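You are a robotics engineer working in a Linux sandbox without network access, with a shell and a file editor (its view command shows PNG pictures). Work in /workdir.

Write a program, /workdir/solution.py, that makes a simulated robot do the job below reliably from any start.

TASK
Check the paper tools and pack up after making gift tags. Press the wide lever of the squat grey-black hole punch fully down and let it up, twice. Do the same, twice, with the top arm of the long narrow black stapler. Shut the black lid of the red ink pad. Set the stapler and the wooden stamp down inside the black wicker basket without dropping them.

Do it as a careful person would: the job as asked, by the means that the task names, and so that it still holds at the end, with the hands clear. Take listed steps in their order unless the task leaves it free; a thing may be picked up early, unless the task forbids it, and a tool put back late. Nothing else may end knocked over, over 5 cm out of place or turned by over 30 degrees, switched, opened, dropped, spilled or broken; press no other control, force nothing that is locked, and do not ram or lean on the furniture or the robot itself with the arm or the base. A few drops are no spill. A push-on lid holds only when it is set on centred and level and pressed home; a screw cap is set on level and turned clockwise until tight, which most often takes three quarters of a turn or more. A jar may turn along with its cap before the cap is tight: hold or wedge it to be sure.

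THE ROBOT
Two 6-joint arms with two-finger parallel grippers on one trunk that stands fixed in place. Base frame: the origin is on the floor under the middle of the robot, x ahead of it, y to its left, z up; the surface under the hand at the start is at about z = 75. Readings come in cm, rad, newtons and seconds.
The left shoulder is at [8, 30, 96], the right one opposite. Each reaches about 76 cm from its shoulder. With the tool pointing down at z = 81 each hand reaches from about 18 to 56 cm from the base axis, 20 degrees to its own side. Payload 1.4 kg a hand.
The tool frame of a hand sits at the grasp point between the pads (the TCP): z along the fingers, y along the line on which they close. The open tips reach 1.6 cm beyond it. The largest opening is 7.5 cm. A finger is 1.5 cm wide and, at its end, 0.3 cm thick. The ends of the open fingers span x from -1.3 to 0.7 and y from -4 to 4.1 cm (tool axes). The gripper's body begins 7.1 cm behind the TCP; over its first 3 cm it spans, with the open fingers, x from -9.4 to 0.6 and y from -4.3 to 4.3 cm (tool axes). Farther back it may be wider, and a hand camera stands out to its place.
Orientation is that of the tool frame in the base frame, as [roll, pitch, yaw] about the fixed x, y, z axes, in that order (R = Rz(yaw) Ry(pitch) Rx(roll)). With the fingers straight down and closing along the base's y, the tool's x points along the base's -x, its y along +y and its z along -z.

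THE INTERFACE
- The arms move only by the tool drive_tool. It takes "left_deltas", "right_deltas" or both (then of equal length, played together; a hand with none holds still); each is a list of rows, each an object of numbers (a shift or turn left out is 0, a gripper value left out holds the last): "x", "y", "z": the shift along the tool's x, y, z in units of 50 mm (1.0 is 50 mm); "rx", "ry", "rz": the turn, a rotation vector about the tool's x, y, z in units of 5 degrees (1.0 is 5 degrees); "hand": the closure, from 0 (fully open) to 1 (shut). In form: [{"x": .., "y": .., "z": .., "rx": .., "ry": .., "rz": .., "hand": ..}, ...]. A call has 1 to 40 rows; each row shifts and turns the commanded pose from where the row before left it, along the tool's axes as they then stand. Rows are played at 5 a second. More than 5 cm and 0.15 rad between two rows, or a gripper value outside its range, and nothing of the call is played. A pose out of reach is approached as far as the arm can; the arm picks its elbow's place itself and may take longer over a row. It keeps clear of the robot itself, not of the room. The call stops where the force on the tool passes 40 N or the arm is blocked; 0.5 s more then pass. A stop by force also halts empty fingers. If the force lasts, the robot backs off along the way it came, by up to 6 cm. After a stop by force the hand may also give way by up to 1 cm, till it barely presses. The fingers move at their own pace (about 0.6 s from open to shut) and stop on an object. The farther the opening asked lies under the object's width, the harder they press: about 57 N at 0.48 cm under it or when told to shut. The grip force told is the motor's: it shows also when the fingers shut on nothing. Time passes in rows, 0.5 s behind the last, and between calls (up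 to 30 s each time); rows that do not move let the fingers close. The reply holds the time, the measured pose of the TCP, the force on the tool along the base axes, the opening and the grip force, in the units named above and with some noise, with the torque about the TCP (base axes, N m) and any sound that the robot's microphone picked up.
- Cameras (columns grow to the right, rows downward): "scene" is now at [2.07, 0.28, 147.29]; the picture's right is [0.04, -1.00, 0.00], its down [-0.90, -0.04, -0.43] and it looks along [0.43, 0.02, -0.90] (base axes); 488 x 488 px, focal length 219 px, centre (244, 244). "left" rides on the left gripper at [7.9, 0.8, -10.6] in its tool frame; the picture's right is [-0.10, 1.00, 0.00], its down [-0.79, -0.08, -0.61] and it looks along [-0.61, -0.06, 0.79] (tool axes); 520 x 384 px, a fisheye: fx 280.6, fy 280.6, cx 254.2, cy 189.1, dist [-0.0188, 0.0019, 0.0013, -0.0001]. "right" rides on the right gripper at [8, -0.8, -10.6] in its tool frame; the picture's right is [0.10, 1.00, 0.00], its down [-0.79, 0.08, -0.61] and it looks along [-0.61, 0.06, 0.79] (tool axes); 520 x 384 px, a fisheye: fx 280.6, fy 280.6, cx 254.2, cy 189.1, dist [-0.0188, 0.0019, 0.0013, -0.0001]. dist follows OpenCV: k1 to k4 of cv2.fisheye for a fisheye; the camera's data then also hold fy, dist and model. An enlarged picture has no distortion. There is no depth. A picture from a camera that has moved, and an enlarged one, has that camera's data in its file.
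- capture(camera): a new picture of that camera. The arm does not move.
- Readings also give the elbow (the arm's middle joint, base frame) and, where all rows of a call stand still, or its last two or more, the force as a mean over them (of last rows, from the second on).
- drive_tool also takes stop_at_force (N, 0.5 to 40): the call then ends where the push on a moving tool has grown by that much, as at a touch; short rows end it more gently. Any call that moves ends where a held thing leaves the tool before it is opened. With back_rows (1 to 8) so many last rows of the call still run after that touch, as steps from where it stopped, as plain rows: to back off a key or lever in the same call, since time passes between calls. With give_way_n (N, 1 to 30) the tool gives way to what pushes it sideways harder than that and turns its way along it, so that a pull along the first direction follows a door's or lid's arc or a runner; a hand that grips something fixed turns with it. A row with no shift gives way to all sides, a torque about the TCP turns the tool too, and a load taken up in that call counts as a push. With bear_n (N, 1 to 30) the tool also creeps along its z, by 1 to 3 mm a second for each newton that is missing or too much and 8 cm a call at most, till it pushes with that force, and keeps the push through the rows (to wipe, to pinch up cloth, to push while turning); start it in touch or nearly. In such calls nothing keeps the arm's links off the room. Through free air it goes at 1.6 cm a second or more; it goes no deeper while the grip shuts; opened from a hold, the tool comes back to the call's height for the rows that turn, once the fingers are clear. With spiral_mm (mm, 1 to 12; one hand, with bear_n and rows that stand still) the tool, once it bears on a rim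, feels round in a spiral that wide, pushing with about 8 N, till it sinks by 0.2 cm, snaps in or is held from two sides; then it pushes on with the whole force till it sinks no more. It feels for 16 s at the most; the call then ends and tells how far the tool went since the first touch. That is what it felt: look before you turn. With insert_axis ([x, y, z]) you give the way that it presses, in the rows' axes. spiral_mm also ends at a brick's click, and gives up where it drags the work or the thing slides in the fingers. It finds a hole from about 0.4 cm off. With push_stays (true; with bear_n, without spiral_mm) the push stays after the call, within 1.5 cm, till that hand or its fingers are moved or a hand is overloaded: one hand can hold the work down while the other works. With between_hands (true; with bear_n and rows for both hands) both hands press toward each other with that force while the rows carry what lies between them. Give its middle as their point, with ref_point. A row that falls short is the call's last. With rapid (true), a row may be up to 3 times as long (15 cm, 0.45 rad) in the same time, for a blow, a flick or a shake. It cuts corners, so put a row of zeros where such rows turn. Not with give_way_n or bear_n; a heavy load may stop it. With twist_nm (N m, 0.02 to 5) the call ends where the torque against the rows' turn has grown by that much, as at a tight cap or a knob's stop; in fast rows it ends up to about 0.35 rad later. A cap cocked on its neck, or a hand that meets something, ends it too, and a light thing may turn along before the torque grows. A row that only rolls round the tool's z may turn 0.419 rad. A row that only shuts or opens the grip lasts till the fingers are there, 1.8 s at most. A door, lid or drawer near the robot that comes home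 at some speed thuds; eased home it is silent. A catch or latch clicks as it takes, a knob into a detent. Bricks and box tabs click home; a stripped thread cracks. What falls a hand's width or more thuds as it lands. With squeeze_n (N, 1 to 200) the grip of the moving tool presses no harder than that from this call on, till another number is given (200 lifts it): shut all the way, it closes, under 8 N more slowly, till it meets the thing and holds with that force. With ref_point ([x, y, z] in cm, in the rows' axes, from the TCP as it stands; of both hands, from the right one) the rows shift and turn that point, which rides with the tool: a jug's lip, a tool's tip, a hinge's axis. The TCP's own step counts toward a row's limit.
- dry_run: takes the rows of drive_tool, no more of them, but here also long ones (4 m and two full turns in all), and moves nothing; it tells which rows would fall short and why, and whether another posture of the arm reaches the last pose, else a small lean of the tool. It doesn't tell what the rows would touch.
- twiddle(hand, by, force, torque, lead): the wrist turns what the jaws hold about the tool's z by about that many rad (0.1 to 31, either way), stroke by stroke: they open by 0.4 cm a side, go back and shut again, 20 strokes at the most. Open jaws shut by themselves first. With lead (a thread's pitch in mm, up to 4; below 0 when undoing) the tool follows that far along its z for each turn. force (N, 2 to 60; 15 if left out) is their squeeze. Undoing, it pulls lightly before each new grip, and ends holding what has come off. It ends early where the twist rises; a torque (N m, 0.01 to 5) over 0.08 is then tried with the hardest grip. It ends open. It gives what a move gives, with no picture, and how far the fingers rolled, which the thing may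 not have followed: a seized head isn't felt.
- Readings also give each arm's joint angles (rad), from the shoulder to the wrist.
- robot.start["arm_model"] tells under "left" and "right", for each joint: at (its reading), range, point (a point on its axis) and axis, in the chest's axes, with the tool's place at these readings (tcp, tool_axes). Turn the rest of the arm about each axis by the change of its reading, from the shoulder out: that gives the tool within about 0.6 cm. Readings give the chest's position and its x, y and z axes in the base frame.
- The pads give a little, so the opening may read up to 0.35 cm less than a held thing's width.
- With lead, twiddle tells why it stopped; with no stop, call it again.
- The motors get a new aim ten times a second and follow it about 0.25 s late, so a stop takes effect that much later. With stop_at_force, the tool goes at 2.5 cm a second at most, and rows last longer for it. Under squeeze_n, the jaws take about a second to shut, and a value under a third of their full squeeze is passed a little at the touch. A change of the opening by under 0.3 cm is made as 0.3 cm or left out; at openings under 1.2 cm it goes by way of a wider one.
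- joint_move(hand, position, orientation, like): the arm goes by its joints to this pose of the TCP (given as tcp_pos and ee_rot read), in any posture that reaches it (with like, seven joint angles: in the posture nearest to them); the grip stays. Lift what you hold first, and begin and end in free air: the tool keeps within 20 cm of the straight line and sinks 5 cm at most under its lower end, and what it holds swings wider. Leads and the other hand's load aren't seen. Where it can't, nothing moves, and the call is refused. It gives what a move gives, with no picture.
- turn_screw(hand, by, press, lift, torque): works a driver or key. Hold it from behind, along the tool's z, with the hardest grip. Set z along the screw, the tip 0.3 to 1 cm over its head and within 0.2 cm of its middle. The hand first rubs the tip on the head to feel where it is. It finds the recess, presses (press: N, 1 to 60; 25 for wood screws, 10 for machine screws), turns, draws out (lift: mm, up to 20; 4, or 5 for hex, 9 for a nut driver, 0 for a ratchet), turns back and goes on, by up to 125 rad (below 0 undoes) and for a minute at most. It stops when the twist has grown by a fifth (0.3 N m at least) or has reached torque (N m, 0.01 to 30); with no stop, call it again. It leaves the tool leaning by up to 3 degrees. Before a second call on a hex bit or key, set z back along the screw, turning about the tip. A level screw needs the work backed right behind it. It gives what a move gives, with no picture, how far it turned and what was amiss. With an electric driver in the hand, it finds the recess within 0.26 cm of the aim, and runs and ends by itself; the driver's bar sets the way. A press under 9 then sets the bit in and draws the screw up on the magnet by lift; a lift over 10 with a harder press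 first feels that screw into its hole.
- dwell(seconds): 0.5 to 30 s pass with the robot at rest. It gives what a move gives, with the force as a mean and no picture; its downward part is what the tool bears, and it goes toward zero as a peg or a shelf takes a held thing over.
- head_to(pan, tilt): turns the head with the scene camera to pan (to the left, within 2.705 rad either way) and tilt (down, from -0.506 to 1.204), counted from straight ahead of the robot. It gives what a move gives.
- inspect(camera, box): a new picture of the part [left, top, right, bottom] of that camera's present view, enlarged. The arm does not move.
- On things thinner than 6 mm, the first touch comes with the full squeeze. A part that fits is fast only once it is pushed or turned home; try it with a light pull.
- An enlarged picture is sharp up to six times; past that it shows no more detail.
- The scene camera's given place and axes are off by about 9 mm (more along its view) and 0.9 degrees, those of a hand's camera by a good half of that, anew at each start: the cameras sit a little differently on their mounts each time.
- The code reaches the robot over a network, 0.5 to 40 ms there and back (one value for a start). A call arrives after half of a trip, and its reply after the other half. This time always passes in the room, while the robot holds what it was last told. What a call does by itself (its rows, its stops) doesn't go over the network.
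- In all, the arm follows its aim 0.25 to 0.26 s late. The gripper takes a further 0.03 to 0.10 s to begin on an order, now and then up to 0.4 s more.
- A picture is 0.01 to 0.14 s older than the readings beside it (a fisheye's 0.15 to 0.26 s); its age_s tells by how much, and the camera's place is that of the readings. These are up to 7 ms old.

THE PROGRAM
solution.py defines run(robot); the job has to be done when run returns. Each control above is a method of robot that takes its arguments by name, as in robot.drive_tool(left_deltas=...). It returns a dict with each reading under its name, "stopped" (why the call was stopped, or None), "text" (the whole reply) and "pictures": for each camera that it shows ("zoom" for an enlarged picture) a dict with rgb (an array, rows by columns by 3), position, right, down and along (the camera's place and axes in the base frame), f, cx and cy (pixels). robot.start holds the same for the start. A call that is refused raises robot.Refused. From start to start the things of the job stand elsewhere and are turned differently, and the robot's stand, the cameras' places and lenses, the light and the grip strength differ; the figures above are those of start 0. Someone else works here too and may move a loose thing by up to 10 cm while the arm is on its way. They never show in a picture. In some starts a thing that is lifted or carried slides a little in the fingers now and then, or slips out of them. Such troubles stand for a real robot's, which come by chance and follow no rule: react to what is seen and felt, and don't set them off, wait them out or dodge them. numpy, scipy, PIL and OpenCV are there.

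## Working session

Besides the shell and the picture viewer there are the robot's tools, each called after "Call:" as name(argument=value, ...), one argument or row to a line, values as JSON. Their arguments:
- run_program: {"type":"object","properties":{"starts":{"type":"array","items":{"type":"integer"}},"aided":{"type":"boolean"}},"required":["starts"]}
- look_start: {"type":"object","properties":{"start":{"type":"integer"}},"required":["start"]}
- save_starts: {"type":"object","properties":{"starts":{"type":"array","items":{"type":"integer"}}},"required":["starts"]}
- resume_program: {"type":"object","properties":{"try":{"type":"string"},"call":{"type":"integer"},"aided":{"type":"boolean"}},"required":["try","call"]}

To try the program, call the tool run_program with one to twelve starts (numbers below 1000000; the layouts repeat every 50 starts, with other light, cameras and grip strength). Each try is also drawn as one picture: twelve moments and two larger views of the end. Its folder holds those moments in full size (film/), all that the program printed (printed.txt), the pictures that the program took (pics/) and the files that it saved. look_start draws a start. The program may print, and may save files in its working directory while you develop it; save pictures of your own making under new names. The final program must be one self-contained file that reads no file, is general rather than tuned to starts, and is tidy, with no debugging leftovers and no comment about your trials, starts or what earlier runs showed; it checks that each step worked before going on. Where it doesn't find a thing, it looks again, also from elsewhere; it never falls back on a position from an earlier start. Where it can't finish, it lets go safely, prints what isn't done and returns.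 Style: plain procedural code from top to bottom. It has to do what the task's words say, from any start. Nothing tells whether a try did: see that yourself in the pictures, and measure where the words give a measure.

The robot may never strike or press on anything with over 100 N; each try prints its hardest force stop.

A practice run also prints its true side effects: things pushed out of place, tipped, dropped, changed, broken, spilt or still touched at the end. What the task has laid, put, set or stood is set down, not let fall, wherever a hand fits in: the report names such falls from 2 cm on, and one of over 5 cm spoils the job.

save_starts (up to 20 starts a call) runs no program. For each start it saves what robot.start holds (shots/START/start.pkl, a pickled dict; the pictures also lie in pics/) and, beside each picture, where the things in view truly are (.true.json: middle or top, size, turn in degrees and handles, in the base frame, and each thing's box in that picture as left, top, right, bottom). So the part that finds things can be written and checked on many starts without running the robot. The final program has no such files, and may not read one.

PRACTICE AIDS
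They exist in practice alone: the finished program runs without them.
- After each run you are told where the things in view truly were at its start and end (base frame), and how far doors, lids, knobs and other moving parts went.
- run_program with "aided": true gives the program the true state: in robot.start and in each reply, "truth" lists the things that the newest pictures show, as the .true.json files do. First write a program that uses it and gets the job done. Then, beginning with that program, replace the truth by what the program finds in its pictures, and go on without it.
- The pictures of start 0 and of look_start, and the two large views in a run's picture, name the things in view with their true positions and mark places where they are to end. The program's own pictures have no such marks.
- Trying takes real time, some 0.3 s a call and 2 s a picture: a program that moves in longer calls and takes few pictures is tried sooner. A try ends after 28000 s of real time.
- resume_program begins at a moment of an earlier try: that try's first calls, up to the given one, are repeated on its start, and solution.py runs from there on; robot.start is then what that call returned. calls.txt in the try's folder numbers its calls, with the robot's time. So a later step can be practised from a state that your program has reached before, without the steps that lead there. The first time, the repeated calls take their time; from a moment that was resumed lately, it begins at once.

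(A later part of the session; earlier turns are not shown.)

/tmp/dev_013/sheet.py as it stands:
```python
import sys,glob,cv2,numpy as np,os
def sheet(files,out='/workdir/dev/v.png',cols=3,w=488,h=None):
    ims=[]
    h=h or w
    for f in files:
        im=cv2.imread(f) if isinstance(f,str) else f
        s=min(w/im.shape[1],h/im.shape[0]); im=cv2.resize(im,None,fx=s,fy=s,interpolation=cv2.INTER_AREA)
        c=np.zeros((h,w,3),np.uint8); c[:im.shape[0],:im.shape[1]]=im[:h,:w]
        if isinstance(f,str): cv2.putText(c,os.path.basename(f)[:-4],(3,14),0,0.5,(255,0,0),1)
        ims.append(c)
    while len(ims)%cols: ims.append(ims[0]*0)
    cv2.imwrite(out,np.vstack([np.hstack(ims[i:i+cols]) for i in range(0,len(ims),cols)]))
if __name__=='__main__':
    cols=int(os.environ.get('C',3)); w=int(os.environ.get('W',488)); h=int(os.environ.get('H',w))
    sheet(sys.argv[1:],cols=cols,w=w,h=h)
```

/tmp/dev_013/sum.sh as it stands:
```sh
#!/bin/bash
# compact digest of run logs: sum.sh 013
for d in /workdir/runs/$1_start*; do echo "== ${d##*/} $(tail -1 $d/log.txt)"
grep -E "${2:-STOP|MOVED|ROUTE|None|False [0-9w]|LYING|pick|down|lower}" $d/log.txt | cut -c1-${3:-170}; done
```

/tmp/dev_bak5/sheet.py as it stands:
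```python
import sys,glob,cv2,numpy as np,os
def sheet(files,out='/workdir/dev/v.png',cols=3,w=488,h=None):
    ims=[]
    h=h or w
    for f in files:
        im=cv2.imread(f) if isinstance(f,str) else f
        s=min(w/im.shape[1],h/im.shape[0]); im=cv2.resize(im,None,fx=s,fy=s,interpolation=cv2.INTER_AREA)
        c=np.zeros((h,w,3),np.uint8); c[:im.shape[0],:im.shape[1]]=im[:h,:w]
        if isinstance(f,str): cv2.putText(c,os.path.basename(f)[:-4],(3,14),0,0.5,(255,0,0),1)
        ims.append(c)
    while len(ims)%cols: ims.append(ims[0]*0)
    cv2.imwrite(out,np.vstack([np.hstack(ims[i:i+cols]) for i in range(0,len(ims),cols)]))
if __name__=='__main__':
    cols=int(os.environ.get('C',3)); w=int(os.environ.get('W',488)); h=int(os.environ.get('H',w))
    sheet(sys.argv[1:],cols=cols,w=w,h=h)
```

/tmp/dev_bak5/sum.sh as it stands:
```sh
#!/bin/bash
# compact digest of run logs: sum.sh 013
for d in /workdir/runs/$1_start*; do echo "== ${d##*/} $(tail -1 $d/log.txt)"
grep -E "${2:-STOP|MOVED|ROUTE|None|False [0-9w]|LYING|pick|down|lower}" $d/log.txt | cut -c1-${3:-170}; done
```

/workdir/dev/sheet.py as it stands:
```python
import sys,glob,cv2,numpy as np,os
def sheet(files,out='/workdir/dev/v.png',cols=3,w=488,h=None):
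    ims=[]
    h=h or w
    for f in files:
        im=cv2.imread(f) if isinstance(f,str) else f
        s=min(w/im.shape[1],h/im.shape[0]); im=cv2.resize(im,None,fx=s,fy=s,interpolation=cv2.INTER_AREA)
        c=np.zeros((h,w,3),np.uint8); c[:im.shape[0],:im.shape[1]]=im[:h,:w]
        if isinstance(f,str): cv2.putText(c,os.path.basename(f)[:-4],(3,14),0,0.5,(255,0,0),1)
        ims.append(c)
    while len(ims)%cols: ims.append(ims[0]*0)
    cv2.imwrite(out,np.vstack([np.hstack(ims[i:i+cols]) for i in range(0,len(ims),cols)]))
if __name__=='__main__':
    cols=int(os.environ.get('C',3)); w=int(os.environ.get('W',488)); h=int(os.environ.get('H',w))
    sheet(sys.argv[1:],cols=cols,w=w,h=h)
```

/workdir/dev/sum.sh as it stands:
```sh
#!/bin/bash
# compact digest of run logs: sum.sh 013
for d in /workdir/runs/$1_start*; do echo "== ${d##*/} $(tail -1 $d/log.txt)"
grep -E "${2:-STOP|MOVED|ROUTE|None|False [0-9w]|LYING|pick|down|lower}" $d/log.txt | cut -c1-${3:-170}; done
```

Call:
run_program(
  starts=[1,3,8,17,20,21,22,26,28],
  aided=true,
)

```text
start 1: the program ran to its end; ended at 564 s after 228 calls; force stops 0; side effects: none; picture: runs/024_start1/film.png
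truly, at the start (base frame, cm): hole punch lever middle [48.0, -10.0, 80.8], turned to -0.0 degrees (shut 0.0, open 16.0); stapler arm middle [57.8, 8.6, 79.1], turned to -0.0 degrees (shut 0.0, open 9.0); ink pad lid middle [66.9, -14.0, 79.4], turned to 100.0 degrees (shut 0.0, open 180.0); stapler middle [57.7, 8.6, 76.6], turned 20.0 degrees; boo basket middle [54.1, 39.1, 84.6], turned 69.0 degrees; boo stamp middle [70.1, -1.7, 78.6], turned 71.0 degrees; hole punch middle [47.0, -10.0, 76.9], turned 90.0 degrees; ink pad middle [62.0, -14.0, 75.7], turned -90.0 degrees; pouch of peanut butter cups middle [75.5, -32.5, 84.7], turned -112.0 degrees; tumbler lid middle [73.5, -51.5, 92.0], turned -80.0 degrees; halloween tumbler middle [73.5, -51.5, 83.6], turned -80.0 degrees; straw middle [65.8, -60.0, 75.4], turned -87.0 degrees
truly, at the end (base frame, cm): hole punch lever middle [48.0, -10.0, 80.8], turned to -0.0 degrees (shut 0.0, open 16.0); stapler arm middle [55.7, 43.3, 79.7], turned to -0.0 degrees (shut 0.0, open 9.0); ink pad lid middle [61.8, -14.0, 76.7], turned to -0.0 degrees (shut 0.0, open 180.0); stapler middle [55.6, 43.2, 77.2], turned 50.0 degrees; boo basket middle [54.2, 39.2, 84.6], turned 69.0 degrees; boo stamp middle [51.0, 32.0, 79.2], turned -19.0 degrees; wooden gift tag middle [50.0, 70.0, 75.2], turned -90.0 degrees
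truly, parts that move: hole punch lever turns from 0 (shut) to 16 (open) degrees: -0 at the start, -0 to 16 on the way, -0 at the end; stapler arm turns from 0 (shut) to 9 (open) degrees: -0 at the start, -0 to 9 on the way, -0 at the end; ink pad lid turns from 0 (shut) to 180 (open) degrees: 100 at the start, -0 to 100 on the way, -0 at the end; bath bomb box flap turns from 0 (shut) to 150 (open) degrees: 0 at the start, 0 to 0 on the way, 0 at the end
All done.

start 3: the program ran to its end; ended at 403 s after 197 calls; force stops 0; side effects: none; picture: runs/024_start3/film.png
truly, at the start (base frame, cm): hole punch lever middle [48.0, -30.0, 80.8], turned to -0.0 degrees (shut 0.0, open 16.0); stapler arm middle [49.5, -17.7, 79.1], turned to -0.0 degrees (shut 0.0, open 9.0); ink pad lid middle [66.9, -34.0, 79.4], turned to 100.0 degrees (shut 0.0, open 180.0); stapler middle [49.4, -17.6, 76.6], turned -29.0 degrees; boo basket middle [53.9, 23.3, 84.6], turned 165.0 degrees; boo stamp middle [65.1, -20.0, 78.6], turned -59.0 degrees; hole punch middle [47.0, -30.0, 76.9], turned 90.0 degrees; wooden gift tag middle [50.0, 50.0, 75.2], turned -90.0 degrees; ink pad middle [62.0, -34.0, 75.7], turned -90.0 degrees; pouch of peanut butter cups middle [75.5, -52.5, 84.7], turned -112.0 degrees
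truly, at the end (base frame, cm): hole punch lever middle [48.0, -30.0, 80.8], turned to -0.0 degrees (shut 0.0, open 16.0); stapler arm middle [58.6, 20.4, 79.7], turned to -0.0 degrees (shut 0.0, open 9.0); ink pad lid middle [61.8, -33.9, 76.7], turned to -0.0 degrees (shut 0.0, open 180.0); stapler middle [58.5, 20.5, 77.2], turned -43.0 degrees; boo basket middle [54.6, 23.1, 84.6], turned 165.0 degrees; boo stamp middle [45.2, 21.1, 79.2], turned 150.0 degrees; wooden gift tag middle [50.0, 50.0, 75.2], turned -90.0 degrees; hole punch middle [47.0, -30.0, 76.9], turned 90.0 degrees; ink pad middle [61.8, -33.9, 75.7], turned -90.0 degrees
truly, parts that move: hole punch lever turns from 0 (shut) to 16 (open) degrees: -0 at the start, -0 to 16 on the way, -0 at the end; stapler arm turns from 0 (shut) to 9 (open) degrees: -0 at the start, -0 to 9 on the way, -0 at the end; ink pad lid turns from 0 (shut) to 180 (open) degrees: 100 at the start, -0 to 100 on the way, -0 at the end; bath bomb box flap turns from 0 (shut) to 150 (open) degrees: 0 at the start, 0 to 0 on the way, 0 at the end
All done.

start 8: the program ran to its end; ended at 352 s after 184 calls; force stops 0; side effects: none; picture: runs/024_start8/film.png
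truly, at the start (base frame, cm): hole punch lever middle [38.0, -10.0, 80.8], turned to -0.0 degrees (shut 0.0, open 16.0); stapler arm middle [35.0, 9.5, 79.1], turned to -0.0 degrees (shut 0.0, open 9.0); ink pad lid middle [56.9, -14.0, 79.4], turned to 100.0 degrees (shut 0.0, open 180.0); stapler middle [35.1, 9.4, 76.6], turned 155.0 degrees; boo basket middle [47.8, 41.9, 84.6], turned -153.0 degrees; boo stamp middle [56.7, 10.4, 78.6], turned 162.0 degrees; hole punch middle [37.0, -10.0, 76.9], turned 90.0 degrees; ink pad middle [52.0, -14.0, 75.7], turned -90.0 degrees; pouch of peanut butter cups middle [65.5, -32.5, 84.7], turned -112.0 degrees; tumbler lid middle [63.5, -51.5, 92.0], turned -80.0 degrees; halloween tumbler middle [63.5, -51.5, 83.6], turned -80.0 degrees; straw middle [55.8, -60.0, 75.4], turned -87.0 degrees; wooden gift tag middle [40.0, 70.0, 75.2], turned -90.0 degrees; pouch of crispy chocolates middle [80.0, -41.5, 84.5], turned -102.0 degrees; black bath bomb box middle [74.8, 5.2, 80.4], turned -79.0 degrees
truly, at the end (base frame, cm): hole punch lever middle [38.0, -10.0, 80.8], turned to -0.0 degrees (shut 0.0, open 16.0); stapler arm middle [50.9, 42.5, 79.7], turned to -0.0 degrees (shut 0.0, open 9.0); ink pad lid middle [51.8, -14.0, 76.7], turned to -0.0 degrees (shut 0.0, open 180.0); stapler middle [51.1, 42.5, 77.2], turned -174.0 degrees; boo basket middle [47.8, 41.9, 84.6], turned -153.0 degrees; boo stamp middle [39.2, 34.0, 79.2], turned 28.0 degrees; wooden gift tag middle [40.0, 70.0, 75.2], turned -90.0 degrees; tumbler lid middle [63.5, -51.5, 92.0], turned -80.0 degrees; straw middle [55.8, -60.0, 75.4], turned -87.0 degrees; halloween tumbler middle [63.5, -51.5, 83.6], turned -80.0 degrees; pouch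 of peanut butter cups middle [65.5, -32.5, 84.7], turned -112.0 degrees
truly, parts that move: hole punch lever turns from 0 (shut) to 16 (open) degrees: -0 at the start, -0 to 16 on the way, -0 at the end; stapler arm turns from 0 (shut) to 9 (open) degrees: -0 at the start, -0 to 9 on the way, -0 at the end; ink pad lid turns from 0 (shut) to 180 (open) degrees: 100 at the start, -0 to 100 on the way, -0 at the end; bath bomb box flap turns from 0 (shut) to 150 (open) degrees: 0 at the start, 0 to 0 on the way, 0 at the end
All done.

start 17: the program ran to its end; ended at 361 s after 180 calls; force stops 0; side effects: none; picture: runs/024_start17/film.png
truly, at the start (base frame, cm): hole punch lever middle [43.0, -20.0, 80.8], turned to -0.0 degrees (shut 0.0, open 16.0); stapler arm middle [41.1, -8.7, 79.1], turned to -0.0 degrees (shut 0.0, open 9.0); ink pad lid middle [61.9, -24.0, 79.4], turned to 100.0 degrees (shut 0.0, open 180.0); stapler middle [41.0, -8.7, 76.6], turned 3.0 degrees; boo basket middle [56.3, 26.5, 84.6], turned -179.0 degrees; boo stamp middle [60.3, 0.6, 78.6], turned -4.0 degrees; hole punch middle [42.0, -20.0, 76.9], turned 90.0 degrees; ink pad middle [57.0, -24.0, 75.7], turned -90.0 degrees; wooden gift tag middle [45.0, 60.0, 75.2], turned -90.0 degrees; pouch of peanut butter cups middle [70.5, -42.5, 84.7], turned -112.0 degrees; wooden gift tag middle [65.0, 60.0, 75.2], turned -90.0 degrees; tumbler lid middle [68.5, -61.5, 92.0], turned -80.0 degrees; halloween tumbler middle [68.5, -61.5, 83.6], turned -80.0 degrees
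truly, at the end (base frame, cm): hole punch lever middle [43.0, -20.0, 80.8], turned to -0.0 degrees (shut 0.0, open 16.0); stapler arm middle [60.3, 26.5, 79.7], turned to -0.0 degrees (shut 0.0, open 9.0); ink pad lid middle [56.8, -24.0, 76.7], turned to -0.0 degrees (shut 0.0, open 180.0); stapler middle [60.2, 26.5, 77.2], turned -12.0 degrees; boo basket middle [56.4, 26.5, 84.6], turned -179.0 degrees; boo stamp middle [50.1, 22.4, 79.2], turned -20.0 degrees; wooden gift tag middle [45.0, 60.0, 75.2], turned -90.0 degrees; hole punch middle [42.0, -20.0, 76.9], turned 90.0 degrees; tumbler lid middle [68.5, -61.5, 92.0], turned -80.0 degrees
truly, parts that move: hole punch lever turns from 0 (shut) to 16 (open) degrees: -0 at the start, -0 to 16 on the way, -0 at the end; stapler arm turns from 0 (shut) to 9 (open) degrees: -0 at the start, -0 to 9 on the way, -0 at the end; ink pad lid turns from 0 (shut) to 180 (open) degrees: 100 at the start, -0 to 100 on the way, -0 at the end; bath bomb box flap turns from 0 (shut) to 150 (open) degrees: 0 at the start, 0 to 0 on the way, 0 at the end
All done.

start 20: the program ran to its end; ended at 488 s after 230 calls; force stops 0; side effects: none; picture: runs/024_start20/film.png
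truly, at the start (base frame, cm): hole punch lever middle [43.0, -10.0, 80.8], turned to -0.0 degrees (shut 0.0, open 16.0); stapler arm middle [48.6, 5.6, 79.1], turned to -0.0 degrees (shut 0.0, open 9.0); ink pad lid middle [61.9, -14.0, 79.4], turned to 100.0 degrees (shut 0.0, open 180.0); stapler middle [48.6, 5.5, 76.6], turned 102.0 degrees; boo basket middle [48.8, 34.5, 84.6], turned -88.0 degrees; boo stamp middle [65.7, -0.5, 78.6], turned 90.0 degrees; hole punch middle [42.0, -10.0, 76.9], turned 90.0 degrees; ink pad middle [57.0, -14.0, 75.7], turned -90.0 degrees; pouch of peanut butter cups middle [70.5, -32.5, 84.7], turned -112.0 degrees; tumbler lid middle [68.5, -51.5, 92.0], turned -80.0 degrees; halloween tumbler middle [68.5, -51.5, 83.6], turned -80.0 degrees; straw middle [60.8, -60.0, 75.4], turned -87.0 degrees; wooden gift tag middle [45.0, 70.0, 75.2], turned -90.0 degrees
truly, at the end (base frame, cm): hole punch lever middle [43.0, -10.0, 80.8], turned to -0.0 degrees (shut 0.0, open 16.0); stapler arm middle [48.7, 28.8, 79.7], turned to -0.0 degrees (shut 0.0, open 9.0); ink pad lid middle [56.7, -14.1, 76.7], turned to -0.0 degrees (shut 0.0, open 180.0); stapler middle [48.7, 28.7, 77.2], turned 116.0 degrees; boo basket middle [48.8, 34.5, 84.6], turned -88.0 degrees; boo stamp middle [52.8, 43.5, 79.2], turned 174.0 degrees; wooden gift tag middle [45.0, 70.0, 75.2], turned -90.0 degrees; tumbler lid middle [68.5, -51.5, 92.0], turned -80.0 degrees; straw middle [60.8, -60.0, 75.4], turned -87.0 degrees; halloween tumbler middle [68.5, -51.5, 83.6], turned -80.0 degrees
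truly, parts that move: hole punch lever turns from 0 (shut) to 16 (open) degrees: -0 at the start, -0 to 16 on the way, -0 at the end; stapler arm turns from 0 (shut) to 9 (open) degrees: -0 at the start, -0 to 9 on the way, -0 at the end; ink pad lid turns from 0 (shut) to 180 (open) degrees: 100 at the start, -0 to 100 on the way, -0 at the end; bath bomb box flap turns from 0 (shut) to 150 (open) degrees: 0 at the start, 0 to 0 on the way, 0 at the end
All done.

start 21: the program ran to its end; ended at 421 s after 193 calls; force stops 0; side effects: none; picture: runs/024_start21/film.png
truly, at the start (base frame, cm): hole punch lever middle [38.0, -20.0, 80.8], turned to -0.0 degrees (shut 0.0, open 16.0); stapler arm middle [39.7, -6.5, 79.1], turned to -0.0 degrees (shut 0.0, open 9.0); ink pad lid middle [56.9, -24.0, 79.4], turned to 100.0 degrees (shut 0.0, open 180.0); stapler middle [39.6, -6.4, 76.6], turned -45.0 degrees; boo basket middle [50.0, 20.0, 84.6], turned 0.0 degrees; boo stamp middle [59.7, -10.9, 78.6], turned -50.0 degrees; hole punch middle [37.0, -20.0, 76.9], turned 90.0 degrees; ink pad middle [52.0, -24.0, 75.7], turned -90.0 degrees; pouch of peanut butter cups middle [65.5, -42.5, 84.7], turned -112.0 degrees; wooden gift tag middle [40.0, 60.0, 75.2], turned -90.0 degrees; wooden gift tag middle [60.0, 60.0, 75.2], turned -90.0 degrees; tumbler lid middle [63.5, -61.5, 92.0], turned -80.0 degrees; halloween tumbler middle [63.5, -61.5, 83.6], turned -80.0 degrees; bath bomb box flap middle [77.3, -17.2, 80.3], turned to 0.0 degrees (shut 0.0, open 150.0); black bath bomb box middle [74.8, -4.8, 80.4], turned -79.0 degrees; straw middle [55.8, -70.0, 75.4], turned -87.0 degrees
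truly, at the end (base frame, cm): hole punch lever middle [38.0, -20.0, 80.8], turned to -0.0 degrees (shut 0.0, open 16.0); stapler arm middle [54.6, 20.2, 79.7], turned to -0.0 degrees (shut 0.0, open 9.0); ink pad lid middle [51.9, -24.0, 76.7], turned to -0.0 degrees (shut 0.0, open 180.0); stapler middle [54.4, 20.3, 77.2], turned -29.0 degrees; boo basket middle [50.1, 19.9, 84.6], turned 0.0 degrees; boo stamp middle [42.4, 23.7, 79.2], turned 67.0 degrees; wooden gift tag middle [40.0, 60.0, 75.2], turned -90.0 degrees; tumbler lid middle [63.5, -61.5, 92.0], turned -80.0 degrees; hole punch middle [37.0, -20.0, 76.9], turned 90.0 degrees; halloween tumbler middle [63.5, -61.5, 83.6], turned -80.0 degrees; pouch of peanut butter cups middle [65.5, -42.5, 84.7], turned -112.0 degrees; wooden gift tag middle [60.0, 60.0, 75.2], turned -90.0 degrees; ink pad middle [51.9, -24.0, 75.7], turned -90.0 degrees; straw middle [55.8, -70.0, 75.4], turned -87.0 degrees
truly, parts that move: hole punch lever turns from 0 (shut) to 16 (open) degrees: -0 at the start, -0 to 16 on the way, -0 at the end; stapler arm turns from 0 (shut) to 9 (open) degrees: -0 at the start, -0 to 9 on the way, -0 at the end; ink pad lid turns from 0 (shut) to 180 (open) degrees: 100 at the start, -0 to 100 on the way, -0 at the end; bath bomb box flap turns from 0 (shut) to 150 (open) degrees: 0 at the start, 0 to 0 on the way, 0 at the end
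All done.

start 22: the program ran to its end; ended at 345 s after 186 calls; force stops 0; side effects: none; picture: runs/024_start22/film.png
truly, at the start (base frame, cm): hole punch lever middle [43.0, -15.0, 80.8], turned to -0.0 degrees (shut 0.0, open 16.0); stapler arm middle [42.3, -3.1, 79.1], turned to -0.0 degrees (shut 0.0, open 9.0); ink pad lid middle [61.9, -19.0, 79.4], turned to 100.0 degrees (shut 0.0, open 180.0); stapler middle [42.2, -3.1, 76.6], turned -8.0 degrees; boo basket middle [44.2, 28.8, 84.6], turned -81.0 degrees; boo stamp middle [66.3, 1.8, 78.6], turned 69.0 degrees; hole punch middle [42.0, -15.0, 76.9], turned 90.0 degrees; ink pad middle [57.0, -19.0, 75.7], turned -90.0 degrees; pouch of peanut butter cups middle [70.5, -37.5, 84.7], turned -112.0 degrees; wooden gift tag middle [45.0, 65.0, 75.2], turned -90.0 degrees; tumbler lid middle [68.5, -56.5, 92.0], turned -80.0 degrees; halloween tumbler middle [68.5, -56.5, 83.6], turned -80.0 degrees; straw middle [60.8, -65.0, 75.4], turned -87.0 degrees
truly, at the end (base frame, cm): hole punch lever middle [43.0, -15.0, 80.8], turned to -0.0 degrees (shut 0.0, open 16.0); stapler arm middle [45.1, 25.8, 79.7], turned to -0.0 degrees (shut 0.0, open 9.0); ink pad lid middle [56.8, -19.1, 76.7], turned to -0.0 degrees (shut 0.0, open 180.0); stapler middle [45.0, 25.9, 77.2], turned -53.0 degrees; boo basket middle [44.3, 28.8, 84.6], turned -81.0 degrees; boo stamp middle [49.5, 37.1, 79.2], turned 112.0 degrees; wooden gift tag middle [45.0, 65.0, 75.2], turned -90.0 degrees; tumbler lid middle [68.5, -56.5, 92.0], turned -80.0 degrees; hole punch middle [42.0, -15.0, 76.9], turned 90.0 degrees; halloween tumbler middle [68.5, -56.5, 83.6], turned -80.0 degrees;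 straw middle [60.8, -65.0, 75.4], turned -87.0 degrees
truly, parts that move: hole punch lever turns from 0 (shut) to 16 (open) degrees: -0 at the start, -0 to 16 on the way, -0 at the end; stapler arm turns from 0 (shut) to 9 (open) degrees: -0 at the start, -0 to 9 on the way, -0 at the end; ink pad lid turns from 0 (shut) to 180 (open) degrees: 100 at the start, -0 to 100 on the way, -0 at the end; bath bomb box flap turns from 0 (shut) to 150 (open) degrees: 0 at the start, 0 to 0 on the way, 0 at the end
All done.

start 26: the program ran to its end; ended at 493 s after 215 calls; force stops 0; side effects: none; picture: runs/024_start26/film.png
truly, at the start (base frame, cm): hole punch lever middle [48.0, -15.0, 80.8], turned to -0.0 degrees (shut 0.0, open 16.0); stapler arm middle [53.3, 1.7, 79.1], turned to -0.0 degrees (shut 0.0, open 9.0); ink pad lid middle [66.9, -19.0, 79.4], turned to 100.0 degrees (shut 0.0, open 180.0); stapler middle [53.3, 1.8, 76.6], turned -74.0 degrees; boo basket middle [60.0, 25.0, 84.6], turned 0.0 degrees; boo stamp middle [68.3, 4.5, 78.6], turned 88.0 degrees; hole punch middle [47.0, -15.0, 76.9], turned 90.0 degrees; ink pad middle [62.0, -19.0, 75.7], turned -90.0 degrees; pouch of peanut butter cups middle [75.5, -37.5, 84.7], turned -112.0 degrees; wooden gift tag middle [50.0, 65.0, 75.2], turned -90.0 degrees; halloween tumbler middle [73.5, -56.5, 83.6], turned -80.0 degrees; tumbler lid middle [73.5, -56.5, 92.0], turned -80.0 degrees
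truly, at the end (base frame, cm): hole punch lever middle [48.0, -15.0, 80.8], turned to -0.0 degrees (shut 0.0, open 16.0); stapler arm middle [64.6, 27.1, 79.7], turned to -0.0 degrees (shut 0.0, open 9.0); ink pad lid middle [61.9, -19.0, 76.7], turned to -0.0 degrees (shut 0.0, open 180.0); stapler middle [64.7, 27.1, 77.2], turned -178.0 degrees; boo basket middle [60.2, 25.0, 84.6], turned 0.0 degrees; boo stamp middle [52.3, 20.8, 79.2], turned 135.0 degrees; wooden gift tag middle [50.0, 65.0, 75.2], turned -90.0 degrees
truly, parts that move: hole punch lever turns from 0 (shut) to 16 (open) degrees: -0 at the start, -0 to 16 on the way, -0 at the end; stapler arm turns from 0 (shut) to 9 (open) degrees: -0 at the start, -0 to 9 on the way, -0 at the end; ink pad lid turns from 0 (shut) to 180 (open) degrees: 100 at the start, -0 to 100 on the way, -0 at the end; bath bomb box flap turns from 0 (shut) to 150 (open) degrees: 0 at the start, 0 to 0 on the way, 0 at the end
All done.

start 28: the program ran to its end; ended at 401 s after 178 calls; force stops 0; side effects: none; picture: runs/024_start28/film.png
truly, at the start (base frame, cm): hole punch lever middle [43.0, -20.0, 80.8], turned to -0.0 degrees (shut 0.0, open 16.0); stapler arm middle [40.9, -3.3, 79.1], turned to -0.0 degrees (shut 0.0, open 9.0); ink pad lid middle [61.9, -24.0, 79.4], turned to 100.0 degrees (shut 0.0, open 180.0); stapler middle [40.8, -3.2, 76.6], turned -24.0 degrees; boo basket middle [55.0, 20.0, 84.6], turned 0.0 degrees; boo stamp middle [57.7, 2.2, 78.6], turned -152.0 degrees; hole punch middle [42.0, -20.0, 76.9], turned 90.0 degrees; ink pad middle [57.0, -24.0, 75.7], turned -90.0 degrees; wooden gift tag middle [45.0, 60.0, 75.2], turned -90.0 degrees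; pouch of peanut butter cups middle [70.5, -42.5, 84.7], turned -112.0 degrees; wooden gift tag middle [65.0, 60.0, 75.2], turned -90.0 degrees; tumbler lid middle [68.5, -61.5, 92.0], turned -80.0 degrees; halloween tumbler middle [68.5, -61.5, 83.6], turned -80.0 degrees
truly, at the end (base frame, cm): hole punch lever middle [43.0, -20.0, 80.8], turned to -0.0 degrees (shut 0.0, open 16.0); stapler arm middle [59.6, 20.7, 79.7], turned to -0.0 degrees (shut 0.0, open 9.0); ink pad lid middle [56.9, -24.0, 76.7], turned to -0.0 degrees (shut 0.0, open 180.0); stapler middle [59.4, 20.7, 77.2], turned 6.0 degrees; boo basket middle [55.2, 20.0, 84.6], turned 0.0 degrees; boo stamp middle [47.1, 14.9, 79.2], turned -62.0 degrees; wooden gift tag middle [45.0, 60.0, 75.2], turned -90.0 degrees; hole punch middle [42.0, -20.0, 76.9], turned 90.0 degrees; tumbler lid middle [68.5, -61.5, 92.0], turned -80.0 degrees; ink pad middle [56.9, -24.0, 75.7], turned -90.0 degrees; halloween tumbler middle [68.5, -61.5, 83.6], turned -80.0 degrees
truly, parts that move: hole punch lever turns from 0 (shut) to 16 (open) degrees: -0 at the start, -0 to 16 on the way, -0 at the end; stapler arm turns from 0 (shut) to 9 (open) degrees: -0 at the start, -0 to 9 on the way, -0 at the end; ink pad lid turns from 0 (shut) to 180 (open) degrees: 100 at the start, -0 to 100 on the way, -0 at the end; bath bomb box flap turns from 0 (shut) to 150 (open) degrees: 0 at the start, 0 to 0 on the way, 0 at the end
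All done.
```

```bash
cd /workdir; dev/sum.sh 024 'STOP|MOVED|NUDGE|ROUTE|REACH|(press|pick|down [0-9]+|check [0-9]+|lid [0-9]+|lower) False|plan.*None|inbasket.*None' 140; python3 - <<'E'
import glob,re,ast
# true lever angles at the deepest point of every press, in all full runs
import collections
for name,full in(('punch',16),('stapler',9)):
    pass
rows=[]
for f in sorted(glob.glob('/workdir/runs/02[04]*/log.txt')+glob.glob('/workdir/runs/01[67]*/log.txt')):
    P=[l for l in open(f) if ' press ' in l]
    mx=[max([float(x) for x in re.findall(r'N/(-?[\d.]+)',l)] or [0]) for l in P]
    ups=[l.split(' up ')[1].split() for l in P]
    rows.append((f.split('/')[-2],mx,max(abs(float(x)) for u in ups for x in u if x!='None')))
print(len(rows),'runs;',collections.Counter(tuple(round(m,1) for m in r[1]) for r in rows)); print('max angle left after letting up',max(r[2] for r in rows))
E
```

```text
== 024_start1 564 end calls 228 wall 694
258   NUDGE 131 left [0.1,0.1,0] [54.9,43,78.3] [55.2,43.1,78.1] 48
315 plan 148 stamp None
376 plan 162 stamp None
== 024_start17 361 end calls 180 wall 437
286   MOVED boo stamp [39.3,1.9,78.6] -49.0 -> [39,1.2,78.6] -50.0 tilt 0 call 149
== 024_start20 488 end calls 230 wall 560
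126 press False 5.75 [5.86/12N/3.5,5.15/17N/6.4,4.51/21N/8.5,4.27/22N/9.0,3.93/29N/9.0] up -0.0 -0.0
454   MOVED boo stamp [65.7,-0.5,78.6] 89.0 -> [65.9,-0.5,79.4] 87.0 tilt 6 call 215
== 024_start21 421 end calls 193 wall 495
246   NUDGE 130 left [0.1,-0.1,0] [54,20.6,78.9] [54.2,20.5,78.7] 48
== 024_start22 345 end calls 186 wall 420
315   MOVED boo stamp [66.3,1.8,78.6] 69.0 -> [66.7,1.7,79] 75.0 tilt 10 call 170
== 024_start26 493 end calls 215 wall 593
== 024_start28 401 end calls 178 wall 471
227   MOVED boo basket [55,20,84.6] 0.0 -> [55.2,20,84.6] 0.0 tilt 0 call 116
229   NUDGE 116 left [0.2,0,0] [59.3,20.7,79.1] [59.4,20.7,79] 48
== 024_start3 403 end calls 197 wall 491
235   MOVED boo basket [53.9,23.3,84.6] 165.0 -> [54.1,23.2,84.6] 165.0 tilt 0 call 125
236   NUDGE 125 left [0.2,-0.1,0] [58.2,20,80.2] [58.6,20,80.2] 48
236   MOVED boo basket [54.1,23.2,84.6] 165.0 -> [54.6,23.1,84.6] 165.0 tilt 0 call 126
237   NUDGE 126 left [0.5,-0.1,0] [58.6,20,80.2] [59,19.8,80.1] 48
== 024_start8 343 end calls 184 wall 423
343 inbasket 175 None
33 runs; Counter({(16.0, 16.0, 9.0, 9.0): 29, (16.0, 16.0, 0.0, 9.0, 9.0): 2, (0.0, 16.0, 16.0, 0.0, 9.0, 9.0): 1, (16.0, 16.0, 9.0, 9.0, 9.0): 1})
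max angle left after letting up 0.0
```

```bash
cd /workdir; grep -v -E 'insp|locate' runs/024_start20/log.txt | sed -n 8,32p | cut -c1-170; echo; grep -v -E 'insp' runs/024_start1/log.txt | awk '$1>275' | cut -c1-150 | head -24; echo; grep -v insp runs/024_start8/log.txt | tail -6 | cut -c1-150; ls runs/024_start1/*hand.jpg runs/024_start20/*hand.jpg | xargs -n1 basename | tr '\n' ' '
```

```text
60   SND 41 thud
68 press True 5.78 [5.84/12N/10.1,5.11/17N/16.0,5.03/21N/16.0] up -0.0 -0.0
88 sight 50 left apler[0.8,-1.6]4 z 0.5 0.87 mount 0.39
94 sight 54 left apler[-0.3,-1.8]3 z 1.5 0.84 mount 0.4
98 sight 58 left apler[0,-1.6]3 z 1.5 0.83 mount 0.43
98 plan 58 stapler (left,(1.1),20,)
105 check 64 True apler[0,-1.6]3 [-0.3,-0.4,-0.3]
115   SND 69 thud
126 press False 5.75 [5.86/12N/3.5,5.15/17N/6.4,4.51/21N/8.5,4.27/22N/9.0,3.93/29N/9.0] up -0.0 -0.0
151 sight 79 left apler[-0.2,-1.8]3 z 1.4 0.84 mount 0.43
154 sight 83 left apler[-0.3,-1.9]3 z 1.4 0.83 mount 0.43
154 plan 83 stapler (left,(1.0),17,)
162 check 90 True apler[-0.3,-1.9]3 [0.1,-0,-0.3]
170   SND 94 thud
180 press True 5.7 [5.63/13N/4.1,4.92/15N/6.8,4.44/20N/8.8,4.09/23N/9.0] up -0.0 -0.0
183 check 100 True apler[-0.3,-1.9]3 [0.1,-0,-0.3]
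190   SND 104 thud
200 press True 5.7 [5.64/13N/4.2,4.90/16N/7.1,4.41/20N/8.9,4.11/24N/9.0] up -0.0 -0.0
224 sight 114 right k pad[-0,0]-0 z 0.3 0.98 mount 0.42
228 sight 118 right k pad[-0,0]0 z 0.2 0.68 mount 0.42
228 plan 118 ink pad (right,(5.3),40,)
236 check 123 True k pad[-0,0]0 [0,-0.3,0.2]
247   SND 127 click
255 lid 129 True -0.0 None
284 sight 138 right apler[0,0]-0 z 0.4 0.79 mount 0.42

303 sight 144 right stamp[-1.1,1]-1 z 1.9 0.78 mount 0.51
315 sight 148 right stamp[6.7,2.6]47LYING z 1.1 0.72 mount 0.54
315 plan 148 stamp None
329 locate 153 asket[-0.4,0.2]0 k pad[-0,-0.2]1 punch[0.2,-0.2]1 stamp[0.1,-0.1]1
362 sight 158 right stamp[7.3,1.2]37LYING z 0.4 0.73 mount 0.54
376 sight 162 right stamp[6.9,2.6]47LYING z 0.7 0.69 mount 0.55
376 plan 162 stamp None
390 locate 167 asket[-0.4,0.2]0 k pad[-0,-0.2]1 punch[0.2,-0.2]1 stamp[0.1,-0.1]1
423 sight 172 right stamp[7.5,1.2]38LYING z 0.4 0.73 mount 0.55
438 sight 176 right stamp[6.6,2.5]45LYING z 1.3 0.71 mount 0.55
438 plan 176 stamp (right,(11.7),60,False)
455 check 181 True stamp[-1.3,0.9]8 [0.1,-0.1,-0.1]
463 pick 186 stamp True w 2.74 [69.6,-1.7,80.1] 2
476    lower True [0.8,0.7,2.3] [0.4/8.2/2N/0.9,1.6/7.2/5N/0.0,2.4/7.2/4N/0.0,3.2/7.1/6N/0.0,1.1/7.3/-1N/0.0]
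476 down 192 True False F [1,1,-1] w 2.72 stamp[-2.9,0]9 [75,82.2] 1 -0.0
490 locate 197 asket[-0.4,0.2]0 k pad[0.1,-0.2]1 punch[0.2,-0.2]1 stamp[-0.1,0.1]3
514 sight 202 left stamp[-0.3,-0.1]-3 z 0.4 0.95 mount 0.52
514 plan 202 stamp (left,(2.3),35,True)
523 check 208 True stamp[-0.3,-0.1]-3 [0,0.2,-0.1]
530 pick 212 stamp True w 2.75 [42.8,12.9,81.4] 2
540 locate 215 asket[-0.4,0.3]0
551    lower True [0.1,-0.1,0.6] [0.6/9.0/0N/3.2,0.7/6.9/2N/1.1,1.0/6.4/3N/0.6,1.8/6.3/7N/0.6,2.5/6.3/9N/0.6,0.8/6.4/2N/0.6]
551 down 222 True True F [1,1,2] w 2.75 stamp[-0.1,0.1]-4 [75.6,83] 3 -0.0
564 locate 227 asket[-0.4,0.2]0

324 locate 164 asket[-0.2,-1.4]0
334    lower True [-0.3,-0.1,0.9] [0.2/9.0/0N/2.5,0.5/7.1/3N/0.6,1.3/7.0/8N/0.6,1.8/6.8/9N/0.6,0.7/6.9/4N/0.6]
334 down 170 True True F [-2,-0,4] w 2.65 stamp[0.3,0.3]-1 [75.6,83] 4 -0.0
343 locate 174 asket[-0.2,-1.4]0
343 inbasket 175 None
343 end calls 184 wall 423
v022_hand.jpg v026_hand.jpg v054_hand.jpg v058_hand.jpg v088_hand.jpg v092_hand.jpg v112_hand.jpg v144_hand.jpg v148_hand.jpg v158_hand.jpg v162_hand.jpg v172_hand.jpg v176_hand.jpg v202_hand.jpg v022_hand.jpg v050_hand.jpg v054_hand.jpg v058_hand.jpg v079_hand.jpg v083_hand.jpg v114_hand.jpg v118_hand.jpg v138_hand.jpg v142_hand.jpg v167_hand.jpg v195_hand.jpg v199_hand.jpg v203_hand.jpg 
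```

```bash
cd /workdir; python3 - <<'E'
import glob,re
import numpy as np
# every press: thud heard?, depth below planned bottom at the first full angle and at the end, force
R=[]
for f in sorted(glob.glob('/workdir/runs/02[04]*/log.txt')+glob.glob('/workdir/runs/01[67]*/log.txt')):
    thud=False
    for l in open(f):
        if 'SND' in l and 'thud' in l: thud=True
        if ' press ' in l:
            m=re.findall(r'([\d.]+)/(-?\d+)N/(-?[\d.]+)',l); b=float(l.split()[3])
            if m:
                a=np.array(m,float); full=a[:,2].max(); i=np.argmax(a[:,2]>=full-.05)
                R.append((full,thud,a[i,0]-b,a[-1,0]-b,a[i,1],a[-1,1],len(a),a[0,0]-a[-1,0],f.split('/')[-2]))
            thud=False
for full in(16,9):
    r=[x for x in R if round(x[0])==full]; a=np.array([x[1:8] for x in r],float)
    print(full,len(r),'thud',a[:,0].sum(),'\n min',a[:,1:].min(0).round(2),'\n med',np.median(a[:,1:],0).round(2),'\n max',a[:,1:].max(0).round(2))
    print(' deepest',[(x[8],round(x[3],2)) for x in sorted(r,key=lambda x:x[3])[:8]]); print(' no thud',[(x[8][4:],round(x[3],2),x[5]) for x in r if not x[1]])
E
```

```text
16 66 thud 66.0 
 min [-1.35 -1.35 14.   19.    3.    0.4 ] 
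 med [-0.63 -0.74 21.5  24.5   4.    1.11] 
 max [-0.07 -0.2  28.   30.    6.    1.68]
 deepest [('017_start9', np.float64(-1.35)), ('017_start9', np.float64(-1.34)), ('024_start1', np.float64(-1.34)), ('024_start1', np.float64(-1.32)), ('016_start18', np.float64(-1.21)), ('024_start8', np.float64(-1.19)), ('020_start2', np.float64(-1.14)), ('016_start18', np.float64(-1.1))]
 no thud []
9 67 thud 65.0 
 min [-1.61 -1.82 20.    9.    3.   -0.37] 
 med [-0.69 -0.75 22.   25.    4.    1.14] 
 max [-0.39  0.82 26.   36.    7.    1.93]
 deepest [('024_start20', np.float64(-1.82)), ('024_start20', np.float64(-1.61)), ('024_start20', np.float64(-1.59)), ('016_start24', np.float64(-1.36)), ('024_start8', np.float64(-1.18)), ('024_start8', np.float64(-1.16)), ('024_start1', np.float64(-1.14)), ('017_start10', np.float64(-1.08))]
 no thud [('start24', np.float64(-1.36), np.float64(36.0)), ('start25', np.float64(0.82), np.float64(9.0))]
```

```bash
cd /workdir; C=3 W=560 H=414 python3 dev/sheet.py runs/024_start1/v144_hand.jpg runs/024_start1/v148_hand.jpg runs/024_start1/v158_hand.jpg runs/024_start1/v176_hand.jpg runs/024_start20/v058_hand.jpg runs/024_start20/v064_chk.jpg; grep -E ' press |STOP' runs/016_start25/log.txt runs/016_start24/log.txt | cut -c1-260
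```

```text
runs/016_start25/log.txt:48 press False 5.62 [3.93/2N/0,2.69/1N/0] up -0.0 -0.0
runs/016_start25/log.txt:86 press True 5.74 [6.11/13N/7.7,5.60/18N/11.3,5.20/21N/14.3,4.92/24N/16.0,4.76/28N/16.0] up -0.0 -0.0
runs/016_start25/log.txt:104 press True 5.74 [6.13/13N/7.8,5.58/19N/11.6,5.24/21N/14.1,4.83/24N/16.0,4.75/29N/16.0] up -0.0 -0.0
runs/016_start25/log.txt:139 press False 4.46 [1.49/0N/0] up -0.0 -0.0
runs/016_start25/log.txt:187 press True 4.63 [4.94/14N/4.5,4.27/17N/7.4,3.94/22N/9.0,3.72/26N/9.0] up -0.0 -0.0
runs/016_start25/log.txt:204 press True 4.63 [4.81/13N/5.0,4.17/16N/7.8,3.87/20N/9.0,3.67/26N/9.0] up -0.0 -0.0
runs/016_start24/log.txt:52 press True 5.45 [5.97/13N/8.4,5.35/18N/13.1,4.98/22N/16.0,4.78/26N/16.0] up -0.0 -0.0
runs/016_start24/log.txt:69 press True 5.45 [6.06/14N/8.0,5.35/19N/13.4,4.98/21N/16.0,4.76/26N/16.0] up -0.0 -0.0
runs/016_start24/log.txt:110 press True 4.68 [4.84/12N/4.7,4.38/18N/7.1,3.98/21N/9.0,3.87/26N/9.0,3.72/28N/9.0,3.36/30N/9.0,3.32/36N/9.0] up -0.0 -0.0
runs/016_start24/log.txt:127 press True 4.68 [4.88/13N/4.7,4.36/17N/7.2,3.98/21N/9.0,3.93/24N/9.0] up -0.0 -0.0
```

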